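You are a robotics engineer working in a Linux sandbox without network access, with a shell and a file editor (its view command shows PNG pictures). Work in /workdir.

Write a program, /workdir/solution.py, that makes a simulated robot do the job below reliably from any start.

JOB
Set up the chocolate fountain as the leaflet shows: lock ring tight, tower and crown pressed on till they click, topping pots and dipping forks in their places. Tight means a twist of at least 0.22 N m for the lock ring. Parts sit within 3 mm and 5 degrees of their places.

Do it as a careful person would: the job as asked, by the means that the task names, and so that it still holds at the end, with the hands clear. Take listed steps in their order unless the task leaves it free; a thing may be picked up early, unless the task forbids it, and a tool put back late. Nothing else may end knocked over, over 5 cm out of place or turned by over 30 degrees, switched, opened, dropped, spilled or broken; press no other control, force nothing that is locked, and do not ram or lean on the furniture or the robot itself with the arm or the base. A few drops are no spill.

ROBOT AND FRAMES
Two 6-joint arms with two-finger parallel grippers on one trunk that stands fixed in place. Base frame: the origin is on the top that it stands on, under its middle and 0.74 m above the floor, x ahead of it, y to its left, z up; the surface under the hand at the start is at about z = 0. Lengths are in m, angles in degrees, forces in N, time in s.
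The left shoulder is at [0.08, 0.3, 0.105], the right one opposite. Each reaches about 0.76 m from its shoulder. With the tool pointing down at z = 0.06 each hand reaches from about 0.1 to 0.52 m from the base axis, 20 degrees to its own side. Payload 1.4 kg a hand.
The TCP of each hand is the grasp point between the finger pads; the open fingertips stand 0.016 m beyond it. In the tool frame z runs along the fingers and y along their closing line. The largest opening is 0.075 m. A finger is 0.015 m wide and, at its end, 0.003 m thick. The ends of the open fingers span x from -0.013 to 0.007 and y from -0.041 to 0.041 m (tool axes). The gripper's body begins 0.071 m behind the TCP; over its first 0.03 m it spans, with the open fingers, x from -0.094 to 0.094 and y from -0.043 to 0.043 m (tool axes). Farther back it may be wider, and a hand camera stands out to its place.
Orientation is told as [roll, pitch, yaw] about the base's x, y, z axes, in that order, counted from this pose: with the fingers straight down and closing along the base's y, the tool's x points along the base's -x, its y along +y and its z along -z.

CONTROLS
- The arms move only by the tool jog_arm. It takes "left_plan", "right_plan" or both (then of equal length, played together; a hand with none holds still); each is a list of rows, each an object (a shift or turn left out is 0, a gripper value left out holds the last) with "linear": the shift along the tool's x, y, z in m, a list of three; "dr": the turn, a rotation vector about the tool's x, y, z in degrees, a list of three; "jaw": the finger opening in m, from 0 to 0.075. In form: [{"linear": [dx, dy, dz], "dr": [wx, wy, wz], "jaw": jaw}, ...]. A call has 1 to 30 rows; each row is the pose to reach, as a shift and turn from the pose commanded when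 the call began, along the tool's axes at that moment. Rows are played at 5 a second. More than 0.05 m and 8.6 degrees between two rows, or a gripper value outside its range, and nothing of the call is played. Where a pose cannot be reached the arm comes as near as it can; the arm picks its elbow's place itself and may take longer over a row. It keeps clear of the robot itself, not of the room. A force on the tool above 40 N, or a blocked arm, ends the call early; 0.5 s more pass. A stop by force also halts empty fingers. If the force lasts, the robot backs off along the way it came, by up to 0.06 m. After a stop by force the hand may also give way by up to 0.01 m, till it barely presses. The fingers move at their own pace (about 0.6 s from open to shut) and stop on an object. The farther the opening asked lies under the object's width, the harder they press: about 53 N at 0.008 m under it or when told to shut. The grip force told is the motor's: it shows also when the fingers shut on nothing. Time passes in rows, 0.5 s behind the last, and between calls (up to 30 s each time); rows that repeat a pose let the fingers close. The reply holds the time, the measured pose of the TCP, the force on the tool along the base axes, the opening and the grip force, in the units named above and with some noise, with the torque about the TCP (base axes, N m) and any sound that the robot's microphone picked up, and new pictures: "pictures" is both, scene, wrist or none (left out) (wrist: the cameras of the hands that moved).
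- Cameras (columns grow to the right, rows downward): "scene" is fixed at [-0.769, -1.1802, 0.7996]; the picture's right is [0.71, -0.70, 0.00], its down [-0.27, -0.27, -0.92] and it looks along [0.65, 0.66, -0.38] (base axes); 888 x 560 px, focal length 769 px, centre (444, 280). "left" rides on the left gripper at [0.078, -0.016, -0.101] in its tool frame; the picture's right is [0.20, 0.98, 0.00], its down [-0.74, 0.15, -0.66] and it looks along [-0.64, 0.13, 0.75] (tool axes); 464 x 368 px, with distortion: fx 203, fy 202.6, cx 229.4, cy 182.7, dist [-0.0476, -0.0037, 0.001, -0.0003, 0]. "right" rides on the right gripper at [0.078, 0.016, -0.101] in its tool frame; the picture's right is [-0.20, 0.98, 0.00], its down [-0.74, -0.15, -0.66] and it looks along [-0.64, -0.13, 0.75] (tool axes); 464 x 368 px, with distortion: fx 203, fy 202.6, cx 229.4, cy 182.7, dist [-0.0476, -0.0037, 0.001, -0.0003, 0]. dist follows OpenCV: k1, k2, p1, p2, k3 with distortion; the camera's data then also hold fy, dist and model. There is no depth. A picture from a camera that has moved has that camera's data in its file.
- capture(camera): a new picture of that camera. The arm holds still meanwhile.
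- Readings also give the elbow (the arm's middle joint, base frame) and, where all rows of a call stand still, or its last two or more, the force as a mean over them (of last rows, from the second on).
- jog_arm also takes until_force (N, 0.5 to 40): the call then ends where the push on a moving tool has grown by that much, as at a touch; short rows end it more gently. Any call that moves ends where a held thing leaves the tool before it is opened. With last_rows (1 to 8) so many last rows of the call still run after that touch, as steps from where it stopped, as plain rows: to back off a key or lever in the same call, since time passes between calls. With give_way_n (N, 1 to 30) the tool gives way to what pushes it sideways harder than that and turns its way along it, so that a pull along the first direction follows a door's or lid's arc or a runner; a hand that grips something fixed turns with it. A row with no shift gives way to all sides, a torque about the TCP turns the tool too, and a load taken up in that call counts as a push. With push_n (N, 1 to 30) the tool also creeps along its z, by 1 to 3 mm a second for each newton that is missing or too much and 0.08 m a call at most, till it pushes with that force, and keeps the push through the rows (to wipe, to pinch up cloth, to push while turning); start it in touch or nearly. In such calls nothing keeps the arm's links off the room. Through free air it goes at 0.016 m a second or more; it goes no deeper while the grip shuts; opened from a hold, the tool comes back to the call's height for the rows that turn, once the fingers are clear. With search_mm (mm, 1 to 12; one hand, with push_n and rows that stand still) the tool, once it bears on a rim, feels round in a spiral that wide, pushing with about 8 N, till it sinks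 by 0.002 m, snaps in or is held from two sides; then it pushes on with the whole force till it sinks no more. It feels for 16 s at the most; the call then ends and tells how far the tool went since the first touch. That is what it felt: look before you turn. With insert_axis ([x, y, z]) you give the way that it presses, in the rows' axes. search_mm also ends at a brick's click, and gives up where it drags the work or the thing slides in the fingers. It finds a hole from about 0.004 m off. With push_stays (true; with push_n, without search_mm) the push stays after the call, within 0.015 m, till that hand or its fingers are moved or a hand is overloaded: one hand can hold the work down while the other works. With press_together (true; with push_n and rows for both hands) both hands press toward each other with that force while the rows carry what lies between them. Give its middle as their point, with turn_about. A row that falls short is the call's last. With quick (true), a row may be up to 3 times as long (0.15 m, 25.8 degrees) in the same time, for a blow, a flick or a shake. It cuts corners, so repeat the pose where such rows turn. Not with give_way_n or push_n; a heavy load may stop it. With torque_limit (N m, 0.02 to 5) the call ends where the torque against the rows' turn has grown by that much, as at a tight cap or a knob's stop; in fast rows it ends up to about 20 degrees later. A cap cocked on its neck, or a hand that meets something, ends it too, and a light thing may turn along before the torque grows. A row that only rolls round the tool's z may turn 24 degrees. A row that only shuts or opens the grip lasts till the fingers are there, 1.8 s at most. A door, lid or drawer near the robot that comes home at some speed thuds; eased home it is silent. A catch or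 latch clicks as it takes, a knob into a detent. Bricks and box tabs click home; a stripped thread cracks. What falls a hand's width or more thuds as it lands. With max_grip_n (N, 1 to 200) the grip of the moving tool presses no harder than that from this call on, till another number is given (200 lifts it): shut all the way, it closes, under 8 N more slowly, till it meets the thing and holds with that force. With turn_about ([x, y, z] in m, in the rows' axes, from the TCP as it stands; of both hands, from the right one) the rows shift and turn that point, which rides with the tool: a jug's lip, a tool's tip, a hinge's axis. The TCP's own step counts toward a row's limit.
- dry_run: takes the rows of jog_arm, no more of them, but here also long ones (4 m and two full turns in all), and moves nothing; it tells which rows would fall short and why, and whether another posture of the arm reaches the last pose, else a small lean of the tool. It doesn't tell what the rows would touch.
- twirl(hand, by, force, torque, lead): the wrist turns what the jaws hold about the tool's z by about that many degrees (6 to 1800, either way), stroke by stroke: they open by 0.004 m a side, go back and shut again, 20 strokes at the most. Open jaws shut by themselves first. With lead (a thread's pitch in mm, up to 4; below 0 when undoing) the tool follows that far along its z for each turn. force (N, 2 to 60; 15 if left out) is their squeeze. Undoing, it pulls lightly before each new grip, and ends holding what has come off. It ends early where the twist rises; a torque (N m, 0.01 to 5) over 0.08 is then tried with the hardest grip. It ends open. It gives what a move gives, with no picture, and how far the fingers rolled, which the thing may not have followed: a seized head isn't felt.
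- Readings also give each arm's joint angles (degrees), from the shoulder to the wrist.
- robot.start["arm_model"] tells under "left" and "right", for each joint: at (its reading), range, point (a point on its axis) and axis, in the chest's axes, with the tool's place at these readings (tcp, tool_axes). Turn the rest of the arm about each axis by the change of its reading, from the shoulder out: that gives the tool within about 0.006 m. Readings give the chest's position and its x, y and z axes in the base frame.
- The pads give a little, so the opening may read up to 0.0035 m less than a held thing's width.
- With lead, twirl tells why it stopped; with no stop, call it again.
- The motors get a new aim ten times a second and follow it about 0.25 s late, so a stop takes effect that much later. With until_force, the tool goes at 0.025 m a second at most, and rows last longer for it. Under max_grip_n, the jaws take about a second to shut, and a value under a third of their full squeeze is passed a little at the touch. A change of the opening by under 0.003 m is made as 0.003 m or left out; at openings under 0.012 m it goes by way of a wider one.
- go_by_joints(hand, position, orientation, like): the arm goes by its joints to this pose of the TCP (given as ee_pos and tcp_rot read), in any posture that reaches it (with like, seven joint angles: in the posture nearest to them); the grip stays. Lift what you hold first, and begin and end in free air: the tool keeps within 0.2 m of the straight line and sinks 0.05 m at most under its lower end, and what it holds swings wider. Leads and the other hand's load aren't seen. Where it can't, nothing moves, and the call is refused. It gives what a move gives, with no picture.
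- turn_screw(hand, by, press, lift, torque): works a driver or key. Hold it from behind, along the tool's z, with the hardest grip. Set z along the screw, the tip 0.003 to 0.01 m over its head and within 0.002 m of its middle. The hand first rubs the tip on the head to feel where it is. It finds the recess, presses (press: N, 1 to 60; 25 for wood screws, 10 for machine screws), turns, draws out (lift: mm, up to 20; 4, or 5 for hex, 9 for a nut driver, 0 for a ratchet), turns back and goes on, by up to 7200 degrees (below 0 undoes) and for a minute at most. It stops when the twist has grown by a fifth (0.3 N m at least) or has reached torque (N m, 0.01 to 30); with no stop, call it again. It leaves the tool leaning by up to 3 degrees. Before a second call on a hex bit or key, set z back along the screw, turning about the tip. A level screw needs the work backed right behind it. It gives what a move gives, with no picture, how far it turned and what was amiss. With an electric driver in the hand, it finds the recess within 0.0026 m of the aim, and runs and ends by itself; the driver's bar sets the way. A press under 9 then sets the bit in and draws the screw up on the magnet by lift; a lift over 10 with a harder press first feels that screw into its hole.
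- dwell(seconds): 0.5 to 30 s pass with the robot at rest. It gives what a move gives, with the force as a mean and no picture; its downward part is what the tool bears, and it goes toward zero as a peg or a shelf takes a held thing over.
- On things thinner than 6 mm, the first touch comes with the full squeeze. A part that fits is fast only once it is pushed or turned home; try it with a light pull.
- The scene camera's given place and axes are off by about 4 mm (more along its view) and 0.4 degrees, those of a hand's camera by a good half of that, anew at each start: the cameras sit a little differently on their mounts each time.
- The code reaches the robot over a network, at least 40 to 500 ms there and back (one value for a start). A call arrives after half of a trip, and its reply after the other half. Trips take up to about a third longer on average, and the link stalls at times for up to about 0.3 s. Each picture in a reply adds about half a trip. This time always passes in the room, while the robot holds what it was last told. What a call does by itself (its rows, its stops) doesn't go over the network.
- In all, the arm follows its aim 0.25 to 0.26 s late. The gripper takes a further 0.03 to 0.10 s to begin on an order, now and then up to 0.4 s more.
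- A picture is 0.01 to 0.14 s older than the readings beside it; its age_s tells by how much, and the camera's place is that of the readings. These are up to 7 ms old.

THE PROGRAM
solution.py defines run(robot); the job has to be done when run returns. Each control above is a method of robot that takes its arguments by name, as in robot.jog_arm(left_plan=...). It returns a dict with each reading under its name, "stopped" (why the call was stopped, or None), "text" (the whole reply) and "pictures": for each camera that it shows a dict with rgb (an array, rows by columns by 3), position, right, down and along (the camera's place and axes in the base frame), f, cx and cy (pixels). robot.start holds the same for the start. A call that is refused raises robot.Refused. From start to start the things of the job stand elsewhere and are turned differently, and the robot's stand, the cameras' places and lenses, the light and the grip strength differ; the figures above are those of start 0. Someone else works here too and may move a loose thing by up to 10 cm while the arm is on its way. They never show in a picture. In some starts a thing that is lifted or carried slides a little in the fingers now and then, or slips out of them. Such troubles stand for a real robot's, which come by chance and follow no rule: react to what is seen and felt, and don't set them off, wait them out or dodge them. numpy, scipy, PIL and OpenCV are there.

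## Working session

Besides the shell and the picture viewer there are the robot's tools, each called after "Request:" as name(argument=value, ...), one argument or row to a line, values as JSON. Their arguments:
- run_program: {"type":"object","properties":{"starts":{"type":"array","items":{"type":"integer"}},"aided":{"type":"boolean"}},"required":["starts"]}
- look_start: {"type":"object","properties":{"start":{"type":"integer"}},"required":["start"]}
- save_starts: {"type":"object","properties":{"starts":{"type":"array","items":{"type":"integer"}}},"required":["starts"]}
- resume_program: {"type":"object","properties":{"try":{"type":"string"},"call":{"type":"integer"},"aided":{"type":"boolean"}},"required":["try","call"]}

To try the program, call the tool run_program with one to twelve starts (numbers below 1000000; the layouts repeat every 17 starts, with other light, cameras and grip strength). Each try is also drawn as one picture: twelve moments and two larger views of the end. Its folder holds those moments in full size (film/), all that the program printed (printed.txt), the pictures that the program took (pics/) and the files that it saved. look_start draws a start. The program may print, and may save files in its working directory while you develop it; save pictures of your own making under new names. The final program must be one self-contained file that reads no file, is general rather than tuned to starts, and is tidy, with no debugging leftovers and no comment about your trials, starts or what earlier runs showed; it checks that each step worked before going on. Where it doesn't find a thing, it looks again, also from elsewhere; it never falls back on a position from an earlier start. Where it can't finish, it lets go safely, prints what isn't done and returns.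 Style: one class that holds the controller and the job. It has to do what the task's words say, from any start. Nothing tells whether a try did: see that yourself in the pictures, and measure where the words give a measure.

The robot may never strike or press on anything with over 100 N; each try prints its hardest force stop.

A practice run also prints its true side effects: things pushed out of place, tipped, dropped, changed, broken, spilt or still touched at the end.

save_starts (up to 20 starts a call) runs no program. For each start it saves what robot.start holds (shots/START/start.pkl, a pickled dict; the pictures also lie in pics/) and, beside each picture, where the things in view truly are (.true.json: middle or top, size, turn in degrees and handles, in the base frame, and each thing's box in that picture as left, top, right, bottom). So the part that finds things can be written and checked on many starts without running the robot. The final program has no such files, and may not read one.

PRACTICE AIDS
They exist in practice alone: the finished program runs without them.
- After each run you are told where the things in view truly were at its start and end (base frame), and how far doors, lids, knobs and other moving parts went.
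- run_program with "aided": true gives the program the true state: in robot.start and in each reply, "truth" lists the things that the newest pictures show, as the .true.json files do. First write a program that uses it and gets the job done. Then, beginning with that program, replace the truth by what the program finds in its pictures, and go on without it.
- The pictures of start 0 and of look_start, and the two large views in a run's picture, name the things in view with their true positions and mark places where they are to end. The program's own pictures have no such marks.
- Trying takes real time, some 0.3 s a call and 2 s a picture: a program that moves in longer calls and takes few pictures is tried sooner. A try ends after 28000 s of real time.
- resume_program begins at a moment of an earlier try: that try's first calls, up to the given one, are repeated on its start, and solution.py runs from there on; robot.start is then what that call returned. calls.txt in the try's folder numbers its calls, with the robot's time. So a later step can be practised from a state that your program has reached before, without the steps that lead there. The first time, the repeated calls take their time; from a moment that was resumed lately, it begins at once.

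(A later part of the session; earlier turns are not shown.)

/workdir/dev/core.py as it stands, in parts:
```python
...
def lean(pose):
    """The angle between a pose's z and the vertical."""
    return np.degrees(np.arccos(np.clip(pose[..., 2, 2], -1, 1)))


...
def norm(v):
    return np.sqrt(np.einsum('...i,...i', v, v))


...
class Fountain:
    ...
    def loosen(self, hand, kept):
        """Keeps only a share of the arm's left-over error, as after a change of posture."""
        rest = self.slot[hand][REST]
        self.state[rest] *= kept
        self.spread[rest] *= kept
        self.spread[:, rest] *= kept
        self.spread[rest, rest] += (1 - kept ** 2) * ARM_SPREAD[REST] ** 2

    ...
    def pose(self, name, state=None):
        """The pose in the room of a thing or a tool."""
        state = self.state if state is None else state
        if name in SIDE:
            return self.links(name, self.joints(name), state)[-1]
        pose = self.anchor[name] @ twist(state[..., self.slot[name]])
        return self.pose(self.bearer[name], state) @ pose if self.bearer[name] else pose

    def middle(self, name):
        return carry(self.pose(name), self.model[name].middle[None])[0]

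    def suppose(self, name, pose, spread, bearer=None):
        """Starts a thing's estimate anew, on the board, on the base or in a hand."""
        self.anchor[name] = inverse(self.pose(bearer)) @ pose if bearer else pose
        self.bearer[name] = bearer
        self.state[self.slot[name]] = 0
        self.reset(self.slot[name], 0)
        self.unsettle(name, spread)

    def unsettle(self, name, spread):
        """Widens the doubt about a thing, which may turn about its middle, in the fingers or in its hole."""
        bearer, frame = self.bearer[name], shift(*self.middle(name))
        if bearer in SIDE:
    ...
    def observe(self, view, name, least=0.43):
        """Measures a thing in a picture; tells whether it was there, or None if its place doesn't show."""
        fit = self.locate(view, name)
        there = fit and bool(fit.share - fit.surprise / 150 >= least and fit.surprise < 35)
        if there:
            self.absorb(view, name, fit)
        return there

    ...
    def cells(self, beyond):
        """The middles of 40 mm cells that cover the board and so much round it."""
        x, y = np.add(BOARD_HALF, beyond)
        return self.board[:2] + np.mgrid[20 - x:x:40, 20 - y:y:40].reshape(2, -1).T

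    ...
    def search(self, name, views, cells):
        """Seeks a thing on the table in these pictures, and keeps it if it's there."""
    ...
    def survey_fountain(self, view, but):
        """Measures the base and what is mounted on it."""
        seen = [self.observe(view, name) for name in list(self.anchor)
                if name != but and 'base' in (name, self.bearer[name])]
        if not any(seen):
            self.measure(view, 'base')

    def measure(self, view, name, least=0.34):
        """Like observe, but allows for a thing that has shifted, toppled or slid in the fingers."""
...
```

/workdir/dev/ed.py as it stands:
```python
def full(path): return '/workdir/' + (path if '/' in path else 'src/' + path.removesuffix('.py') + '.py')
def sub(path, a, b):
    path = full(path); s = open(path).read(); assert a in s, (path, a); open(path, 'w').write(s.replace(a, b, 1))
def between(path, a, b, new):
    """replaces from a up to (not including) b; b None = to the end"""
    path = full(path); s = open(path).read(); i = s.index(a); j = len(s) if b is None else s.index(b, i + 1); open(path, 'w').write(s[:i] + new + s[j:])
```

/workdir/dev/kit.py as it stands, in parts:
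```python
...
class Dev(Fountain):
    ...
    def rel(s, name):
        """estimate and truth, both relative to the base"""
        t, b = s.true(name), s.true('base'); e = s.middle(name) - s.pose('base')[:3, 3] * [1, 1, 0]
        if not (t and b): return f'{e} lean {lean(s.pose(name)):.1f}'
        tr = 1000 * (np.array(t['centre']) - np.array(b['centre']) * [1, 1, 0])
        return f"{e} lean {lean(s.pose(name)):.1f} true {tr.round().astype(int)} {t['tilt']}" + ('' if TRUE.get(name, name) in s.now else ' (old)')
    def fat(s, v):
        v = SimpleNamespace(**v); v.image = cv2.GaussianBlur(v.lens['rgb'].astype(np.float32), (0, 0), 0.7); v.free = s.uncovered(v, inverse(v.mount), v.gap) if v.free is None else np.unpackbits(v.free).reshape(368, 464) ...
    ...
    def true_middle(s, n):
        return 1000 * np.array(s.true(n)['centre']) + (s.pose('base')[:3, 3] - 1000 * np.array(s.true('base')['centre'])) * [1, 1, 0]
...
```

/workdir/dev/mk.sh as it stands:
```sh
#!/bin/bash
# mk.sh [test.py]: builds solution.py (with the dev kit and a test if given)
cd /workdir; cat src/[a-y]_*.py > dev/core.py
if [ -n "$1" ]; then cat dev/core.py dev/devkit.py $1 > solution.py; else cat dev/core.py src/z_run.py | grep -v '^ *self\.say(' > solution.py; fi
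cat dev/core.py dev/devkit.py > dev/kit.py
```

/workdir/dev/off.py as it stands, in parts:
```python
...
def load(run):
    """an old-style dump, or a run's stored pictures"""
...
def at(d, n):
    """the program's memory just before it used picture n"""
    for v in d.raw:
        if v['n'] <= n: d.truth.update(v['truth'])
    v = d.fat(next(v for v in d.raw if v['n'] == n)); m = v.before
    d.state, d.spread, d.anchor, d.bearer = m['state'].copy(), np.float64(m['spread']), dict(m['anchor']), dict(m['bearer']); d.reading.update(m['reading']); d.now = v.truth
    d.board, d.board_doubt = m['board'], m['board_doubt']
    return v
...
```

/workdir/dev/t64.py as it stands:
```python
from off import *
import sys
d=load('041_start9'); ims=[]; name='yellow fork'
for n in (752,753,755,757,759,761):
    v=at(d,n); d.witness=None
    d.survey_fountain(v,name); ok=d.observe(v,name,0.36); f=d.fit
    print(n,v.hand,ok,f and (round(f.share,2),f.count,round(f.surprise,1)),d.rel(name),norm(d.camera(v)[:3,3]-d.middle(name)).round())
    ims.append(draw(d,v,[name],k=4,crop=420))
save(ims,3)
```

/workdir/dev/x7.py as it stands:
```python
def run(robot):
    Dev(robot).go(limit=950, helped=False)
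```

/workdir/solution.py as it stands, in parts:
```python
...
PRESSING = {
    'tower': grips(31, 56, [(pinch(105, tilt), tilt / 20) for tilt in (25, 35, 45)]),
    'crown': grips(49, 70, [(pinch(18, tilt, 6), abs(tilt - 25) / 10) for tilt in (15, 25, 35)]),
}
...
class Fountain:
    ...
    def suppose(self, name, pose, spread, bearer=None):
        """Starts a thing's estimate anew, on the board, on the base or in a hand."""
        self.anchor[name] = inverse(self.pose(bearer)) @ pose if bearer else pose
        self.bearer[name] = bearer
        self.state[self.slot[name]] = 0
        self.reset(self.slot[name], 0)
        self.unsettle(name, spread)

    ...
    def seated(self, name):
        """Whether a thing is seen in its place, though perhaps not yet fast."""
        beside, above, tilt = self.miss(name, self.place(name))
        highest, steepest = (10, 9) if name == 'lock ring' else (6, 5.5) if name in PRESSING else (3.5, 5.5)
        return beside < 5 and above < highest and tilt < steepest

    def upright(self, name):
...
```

```bash
cd /workdir/dev; cat t47.py; grep -H "SEARCH auger" ../runs/04[0-2]*/dev.txt | sed 's/  */ /g' | cut -c1-150; sed -n 20,94p ../src/c_math.py
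```

```text
from t42 import *
import sys
for run in sys.argv[1:]:
    try: d=load(run); views=first_sweep(d)
    except Exception as e: print(run,'skip',repr(e)); continue
    out=[]; d.helped=True
    for t in d.first['truth']: d.truth.setdefault(t['name'],t)
    d.say=lambda *a: out.append(f'{a[1][:3]} {a[2].split()[0] if isinstance(a[2],str) else a[2:4]}'+(' WRONG' if 'WRONG' in str(a[-1]) else ''))
    for name in SOUGHT: d.search(name,views,d.cells(50 if name in SEATS else 10))
    print(run[-2:],*out,sep=';',flush=True)
../runs/040_start0/dev.txt:[86] SEARCH auger 62/28 18s 
../runs/040_start0/dev.txt:[218] SEARCH auger 0/28 11s WRONG [0.212, -0.009, 0.099]
../runs/040_start0/dev.txt:[262] SEARCH auger 0/34 58s WRONG [0.212, -0.009, 0.099]
../runs/040_start0/dev.txt:[313] SEARCH auger 0/27 142s WRONG [0.212, -0.009, 0.099]
../runs/040_start1/dev.txt:[82] SEARCH auger 67/27 19s 
../runs/040_start1/dev.txt:[237] SEARCH auger 68/19 4s 
../runs/040_start2/dev.txt:[83] SEARCH auger 68/23 17s 
../runs/040_start3/dev.txt:[86] SEARCH auger 76/21 17s 
../runs/040_start3/dev.txt:[241] SEARCH auger 69/25 4s 
../runs/040_start4/dev.txt:[82] SEARCH auger 65/23 19s 
../runs/040_start4/dev.txt:[239] SEARCH auger 65/19 4s 
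../runs/040_start5/dev.txt:[84] SEARCH auger 66/19 17s 
../runs/040_start5/dev.txt:[231] SEARCH auger 68/22 5s 
../runs/040_start6/dev.txt:[81] SEARCH auger 62/26 19s 
../runs/040_start6/dev.txt:[221] SEARCH auger 52/37 16s 
../runs/040_start6/dev.txt:[235] SEARCH auger 56/37 17s 
../runs/040_start6/dev.txt:[249] SEARCH auger 55/37 15s 
../runs/040_start6/dev.txt:[262] SEARCH auger 48/36 23s 
../runs/040_start6/dev.txt:[279] SEARCH auger 49/35 23s 
../runs/040_start6/dev.txt:[293] SEARCH auger 58/34 23s 
../runs/040_start6/dev.txt:[309] SEARCH auger 48/28 21s 
../runs/040_start6/dev.txt:[321] SEARCH auger 53/33 17s 
../runs/040_start6/dev.txt:[333] SEARCH auger 54/35 16s 
../runs/040_start6/dev.txt:[346] SEARCH auger 60/23 16s 
../runs/040_start6/dev.txt:[359] SEARCH auger 48/32 12s 
../runs/040_start6/dev.txt:[373] SEARCH auger 57/24 27s 
../runs/040_start6/dev.txt:[387] SEARCH auger 61/41 31s 
../runs/040_start7/dev.txt:[86] SEARCH auger 66/20 17s 
../runs/040_start7/dev.txt:[280] SEARCH auger 47/23 15s 
../runs/041_start10/dev.txt:[88] SEARCH auger 71/22 14s 
../runs/041_start10/dev.txt:[228] SEARCH auger 68/53 18s 
../runs/041_start10/dev.txt:[241] SEARCH auger 67/53 18s 
../runs/041_start10/dev.txt:[255] SEARCH auger 61/47 21s 
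../runs/041_start10/dev.txt:[269] SEARCH auger 67/54 22s 
../runs/041_start10/dev.txt:[282] SEARCH auger 66/49 13s 
../runs/041_start11/dev.txt:[87] SEARCH auger 60/25 13s 
../runs/041_start11/dev.txt:[220] SEARCH auger 68/24 5s 
../runs/041_start12/dev.txt:[91] SEARCH auger 73/25 15s 
../runs/041_start12/dev.txt:[221] SEARCH auger 69/24 5s 
../runs/041_start13/dev.txt:[87] SEARCH auger 63/21 14s 
../runs/041_start13/dev.txt:[219] SEARCH auger 61/25 5s 
../runs/041_start14/dev.txt:[88] SEARCH auger 70/16 13s 
../runs/041_start14/dev.txt:[226] SEARCH auger 71/29 5s 
../runs/041_start2/dev.txt:[83] SEARCH auger 62/19 14s 
../runs/041_start2/dev.txt:[216] SEARCH auger 63/19 5s 
../runs/041_start8/dev.txt:[82] SEARCH auger 73/28 13s 
../runs/041_start8/dev.txt:[214] SEARCH auger 65/20 6s 
../runs/041_start9/dev.txt:[87] SEARCH auger 71/21 14s 
../runs/041_start9/dev.txt:[218] SEARCH auger 71/27 7s 
../runs/042_start10/dev.txt:[241] SEARCH auger 61/47 18s 
    pose[..., 0, 3], pose[..., 1, 3], pose[..., 2, 3] = x, y, z
    return pose


def turn(axis, angle):
    i, j = {'x': (1, 2), 'y': (2, 0), 'z': (0, 1)}[axis]
    pose = np.tile(np.eye(4), np.shape(angle) + (1, 1))
    pose[..., i, i] = pose[..., j, j] = cos(angle)
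    pose[..., j, i], pose[..., i, j] = sin(angle), -sin(angle)
    return pose


def inverse(pose):
    back = pose.copy()
    back[..., :3, :3] = np.swapaxes(pose[..., :3, :3], -1, -2)
    back[..., :3, 3] = -np.einsum('...ji,...j->...i', pose[..., :3, :3], pose[..., :3, 3])
    return back


def carry(pose, points):
    """Rows of points, moved by one pose or by each of many."""
    return points @ np.swapaxes(pose[..., :3, :3], -1, -2) + pose[..., None, :3, 3]


def lean(pose):
    """The angle between a pose's z and the vertical."""
    return np.degrees(np.arccos(np.clip(pose[..., 2, 2], -1, 1)))


def sin(angle):
    return np.sin(np.radians(angle))


def cos(angle):
    return np.cos(np.radians(angle))


def atan(y, x):
    return np.degrees(np.arctan2(y, x))


def norm(v):
    return np.sqrt(np.einsum('...i,...i', v, v))


def to_segment(points, a, b):
    """The distance of points from the straight piece between a and b."""
    a, along = np.asarray(a, float), np.subtract(b, a)
    share = np.clip((points - a) @ along / (along @ along), 0, 1)
    return norm(points - a - share[..., None] * along)


def thin(points, count):
    """So many of the points, each as far as can be from those before it."""
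    chosen, gaps = [], np.full(len(points), np.inf)
    for _ in range(count):
        chosen.append(points[gaps.argmax()])
        gaps = np.minimum(gaps, norm(points - chosen[-1]))
    return np.array(chosen)


def up(height, pose):
    return shift(0, 0, height) @ pose


def nudge(pose, by):
    """Poses shifted along the room's axes and turned about them."""
    origin = shift(pose[..., 0, 3], pose[..., 1, 3], pose[..., 2, 3])
    return origin @ twist(by) @ inverse(origin) @ pose


def respin(pose, like):
    """A pose turned about its own z to come nearest to another."""
    between = inverse(pose) @ like
    return pose @ turn('z', atan(between[..., 1, 0] - between[..., 0, 1], between[..., 0, 0] + between[..., 1, 1]))
```

```bash
cd /workdir/dev; python - <<'E'
from ed import *
sub('e_vision',"""        self.unsettle(name, spread)

    def unsettle""","""        self.unsettle(name, spread)
        if self.model[name].helix and not bearer and lean(pose) > 45:
            self.spread[self.slot[name][5], self.slot[name][5]] += 70 ** 2

    def unsettle""")
E
./mk.sh dev/x7.py; cat > t66.py <<'E'
from off import *
import sys
class Old(Dev):
    def suppose(s,name,pose,spread,bearer=None):
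        super().suppose(name,pose,spread,bearer)
        if s.model[name].helix and not bearer and lean(pose)>45: s.spread[s.slot[name][5],s.slot[name][5]]-=70**2
new=sys.argv[1]=='new'
for run,calls in [('040_start6',(221,235,249,262,279,293,309)),('040_start7',(280,)),('041_start10',(228,241,255,269,282)),('042_start10',(241,))]:
    d=load(run); d.say=lambda *a:0; d.helped=False
    if not new: d.__class__=Old
    cks=sorted(int(f.split('ck_')[1][:-4]) for f in __import__('glob').glob(d.folder+'/ck_*.pkl'))
    d.wood=pickle.load(open(f'{d.folder}/ck_{cks[0]}.pkl' if cks else '/workdir/runs/041_start10/ck_228.pkl','rb'))['wood']
    for n in calls:
        raw=[v for v in d.raw if n-14<v['n']<=n and v['phase']=='survey']
        v=at(d,raw[-1]['n']); d.observe(v,'base'); d.anchor.pop('auger',None); d.bearer['auger']=None
        views=[d.fat(x) for x in raw]; c=d.true_middle('auger'); cells=d.cells(150); cells=cells[norm(cells-c[:2])<60]
        ok=d.search('auger',views,cells)
        if ok:
            P=d.pose('auger'); e=d.middle('auger')-c; print(run,n,f'along {e@P[:3,2]:.1f} across {norm(e-(e@P[:3,2])*P[:3,2]):.1f} merit {max(m for m,_ in d.merits):.2f}',(100*P[:3,2]).round(),flush=True)
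        else: print(run,n,'none')
E
(python t66.py old > out/a.txt 2>&1 & python t66.py new > out/b.txt 2>&1; wait); paste out/a.txt out/b.txt
```

```text
040_start6 221 along 4.0 across 4.4 merit 0.52 [-99.  15.  -2.]	040_start6 221 along -0.8 across 5.2 merit 0.55 [-99.  16.  -5.]
040_start6 235 along -0.2 across 3.2 merit 0.56 [ 99. -16.   2.]	040_start6 235 along 1.4 across 3.1 merit 0.58 [ 99. -16.   1.]
040_start6 249 along 0.1 across 3.5 merit 0.53 [ 99. -16.   3.]	040_start6 249 along 0.7 across 3.3 merit 0.54 [ 99. -16.   2.]
040_start6 262 along -0.3 across 3.3 merit 0.52 [ 99. -15.   2.]	040_start6 262 along 1.3 across 3.8 merit 0.54 [ 99. -16.   1.]
040_start6 279 along 1.8 across 3.3 merit 0.52 [-99.  16.  -2.]	040_start6 279 along 3.6 across 3.4 merit 0.52 [ 99. -16.  -1.]
040_start6 293 along 0.4 across 3.5 merit 0.58 [ 99. -15.   3.]	040_start6 293 along 1.8 across 3.7 merit 0.56 [ 99. -16.  -0.]
040_start6 309 along 1.9 across 3.3 merit 0.48 [-99.  16.   1.]	040_start6 309 along 1.2 across 2.9 merit 0.47 [-99.  16.   2.]
040_start7 280 along -0.1 across 1.8 merit 0.51 [  5.   1. 100.]	040_start7 280 along -0.1 across 1.8 merit 0.51 [  5.   1. 100.]
041_start10 228 along 3.4 across 3.2 merit 0.68 [-21. -98.  -3.]	041_start10 228 along 1.4 across 3.7 merit 0.70 [21. 98. -1.]
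041_start10 241 along 4.6 across 2.4 merit 0.62 [-22. -97.  -3.]	041_start10 241 along 1.4 across 3.5 merit 0.66 [-22. -98.  -3.]
041_start10 255 along 3.8 across 2.9 merit 0.60 [-22. -98.  -4.]	041_start10 255 along 1.0 across 3.3 merit 0.61 [20. 98. -3.]
041_start10 269 along 4.1 across 3.8 merit 0.64 [-21. -98.  -2.]	041_start10 269 along 1.1 across 4.0 merit 0.69 [21. 98.  0.]
041_start10 282 along -1.6 across 2.7 merit 0.65 [21. 98.  1.]	041_start10 282 along 0.6 across 1.0 merit 0.69 [22. 98.  3.]
042_start10 241 along -2.9 across 2.0 merit 0.58 [22. 97.  2.]	042_start10 241 along 1.8 across 2.7 merit 0.59 [-22. -98.  -3.]
```

```bash
cd /workdir/dev; python - <<'E'
from ed import *
sub('j_job',"""        highest, steepest = (10, 9) if name == 'lock ring' else (6, 5.5) if name in PRESSING else (3.5, 5.5)
        return beside < 5 and above < highest and tilt < steepest
""","""        highest = {'lock ring': 10, 'auger': 6, 'tower': 6, 'crown': 6}.get(name, 3.5)
        return beside < 5 and above < highest and tilt < (9 if name == 'lock ring' else 5.5)
""")
sub('e_vision','''        """Starts a thing's estimate anew, on the board, on the base or in a hand."""''','''        """Starts a thing's estimate anew, on the board, on the base or in a hand. A lying screw may have rolled."""''')
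E
cd ..; dev/mk.sh; python dev/lint.py; awk 'length>120' solution.py; wc -l solution.py; grep -n "traceback\|say(" solution.py; python -c "import ast;ast.parse(open('solution.py').read())"; cp solution.py dev/clean_043.py; cd dev; python t64.py 2>&1 | tail -3
```

```text
unused run
unused __init__
no docstring: ['shift', 'turn', 'inverse', 'sin', 'cos', 'atan', 'norm', 'up', 'run', '__init__', 'opening', 'joints', 'told_camera', 'reset', 'held', 'middle', 'clearance', 'take_reply', 'park', 'passable', 'free']
1824 solution.py
757 right False (0.14, 99, 1.3) [  40.4 -122.9   72.7] lean 3.2 true [  42 -125   73] 5 169.0
759 left False (0.16, 67, 3.1) [  40.4 -122.9   72.7] lean 3.2 true [  42 -125   73] 5 146.0
761 right False (0.1, 74, 0.3) [  40.4 -122.9   72.7] lean 3.2 true [  42 -125   73] 5 201.0
```

```bash
cd /workdir/dev; cat > t64.py <<'E'
from off import *
import sys
d=load('041_start9'); name='yellow fork'
for least in (0.36,0.47):
  v=at(d,752)
  for n in (752,753,755,757,759,761):
    v=d.fat(next(x for x in d.raw if x['n']==n)); d.reading.update(v.before['reading']); d.now=v.truth
    if n>752: d.loosen(v.hand,0.1)
    d.survey_fountain(v,name); ok=d.measure(v,name,least); f=d.fit; t=np.ix_(d.slot[name][3:5],d.slot[name][3:5])
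    print(n,v.hand,ok,f and (round(f.share,2),f.count,round(f.surprise,1)),d.rel(name),np.sqrt(np.linalg.eigvalsh(d.spread[t]).max()).round(2))
E
python t64.py
```

```text
752 left True (0.73, 19, 1.2) [  40.5 -123.    72.8] lean 3.2 true [  42 -125   73] 5 1.76
753 right True (0.42, 63, 0.4) [  40.5 -122.9   72.7] lean 3.2 true [  42 -125   73] 5 0.61
755 left True (0.72, 72, 3.2) [  42.9 -125.2   72.6] lean 5.3 true [  42 -125   73] 5 0.63
757 right True (0.6, 100, 2.4) [  43.  -125.2   72.8] lean 5.5 true [  42 -125   73] 5 0.37
759 left True (0.52, 80, 2.4) [  42.9 -125.2   73.1] lean 5.2 true [  42 -125   73] 5 0.28
761 right True (0.54, 78, 0.2) [  42.8 -125.2   73.1] lean 5.2 true [  42 -125   73] 5 0.27
752 left True (0.73, 19, 1.2) [  40.5 -123.    72.8] lean 3.2 true [  42 -125   73] 5 1.82
753 right True (0.64, 69, 2.4) [  42.7 -125.4   72.3] lean 4.8 true [  42 -125   73] 5 1.28
755 left True (0.73, 72, 0.3) [  43.1 -125.4   72.4] lean 5.4 true [  42 -125   73] 5 0.43
757 right True (0.62, 99, 3.7) [  43.2 -125.3   72.5] lean 5.5 true [  42 -125   73] 5 0.33
759 left True (0.51, 81, 3.4) [  43.  -125.4   72.7] lean 5.4 true [  42 -125   73] 5 0.27
761 right True (0.59, 75, 1.1) [  43.  -125.3   72.8] lean 5.3 true [  42 -125   73] 5 0.26
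```

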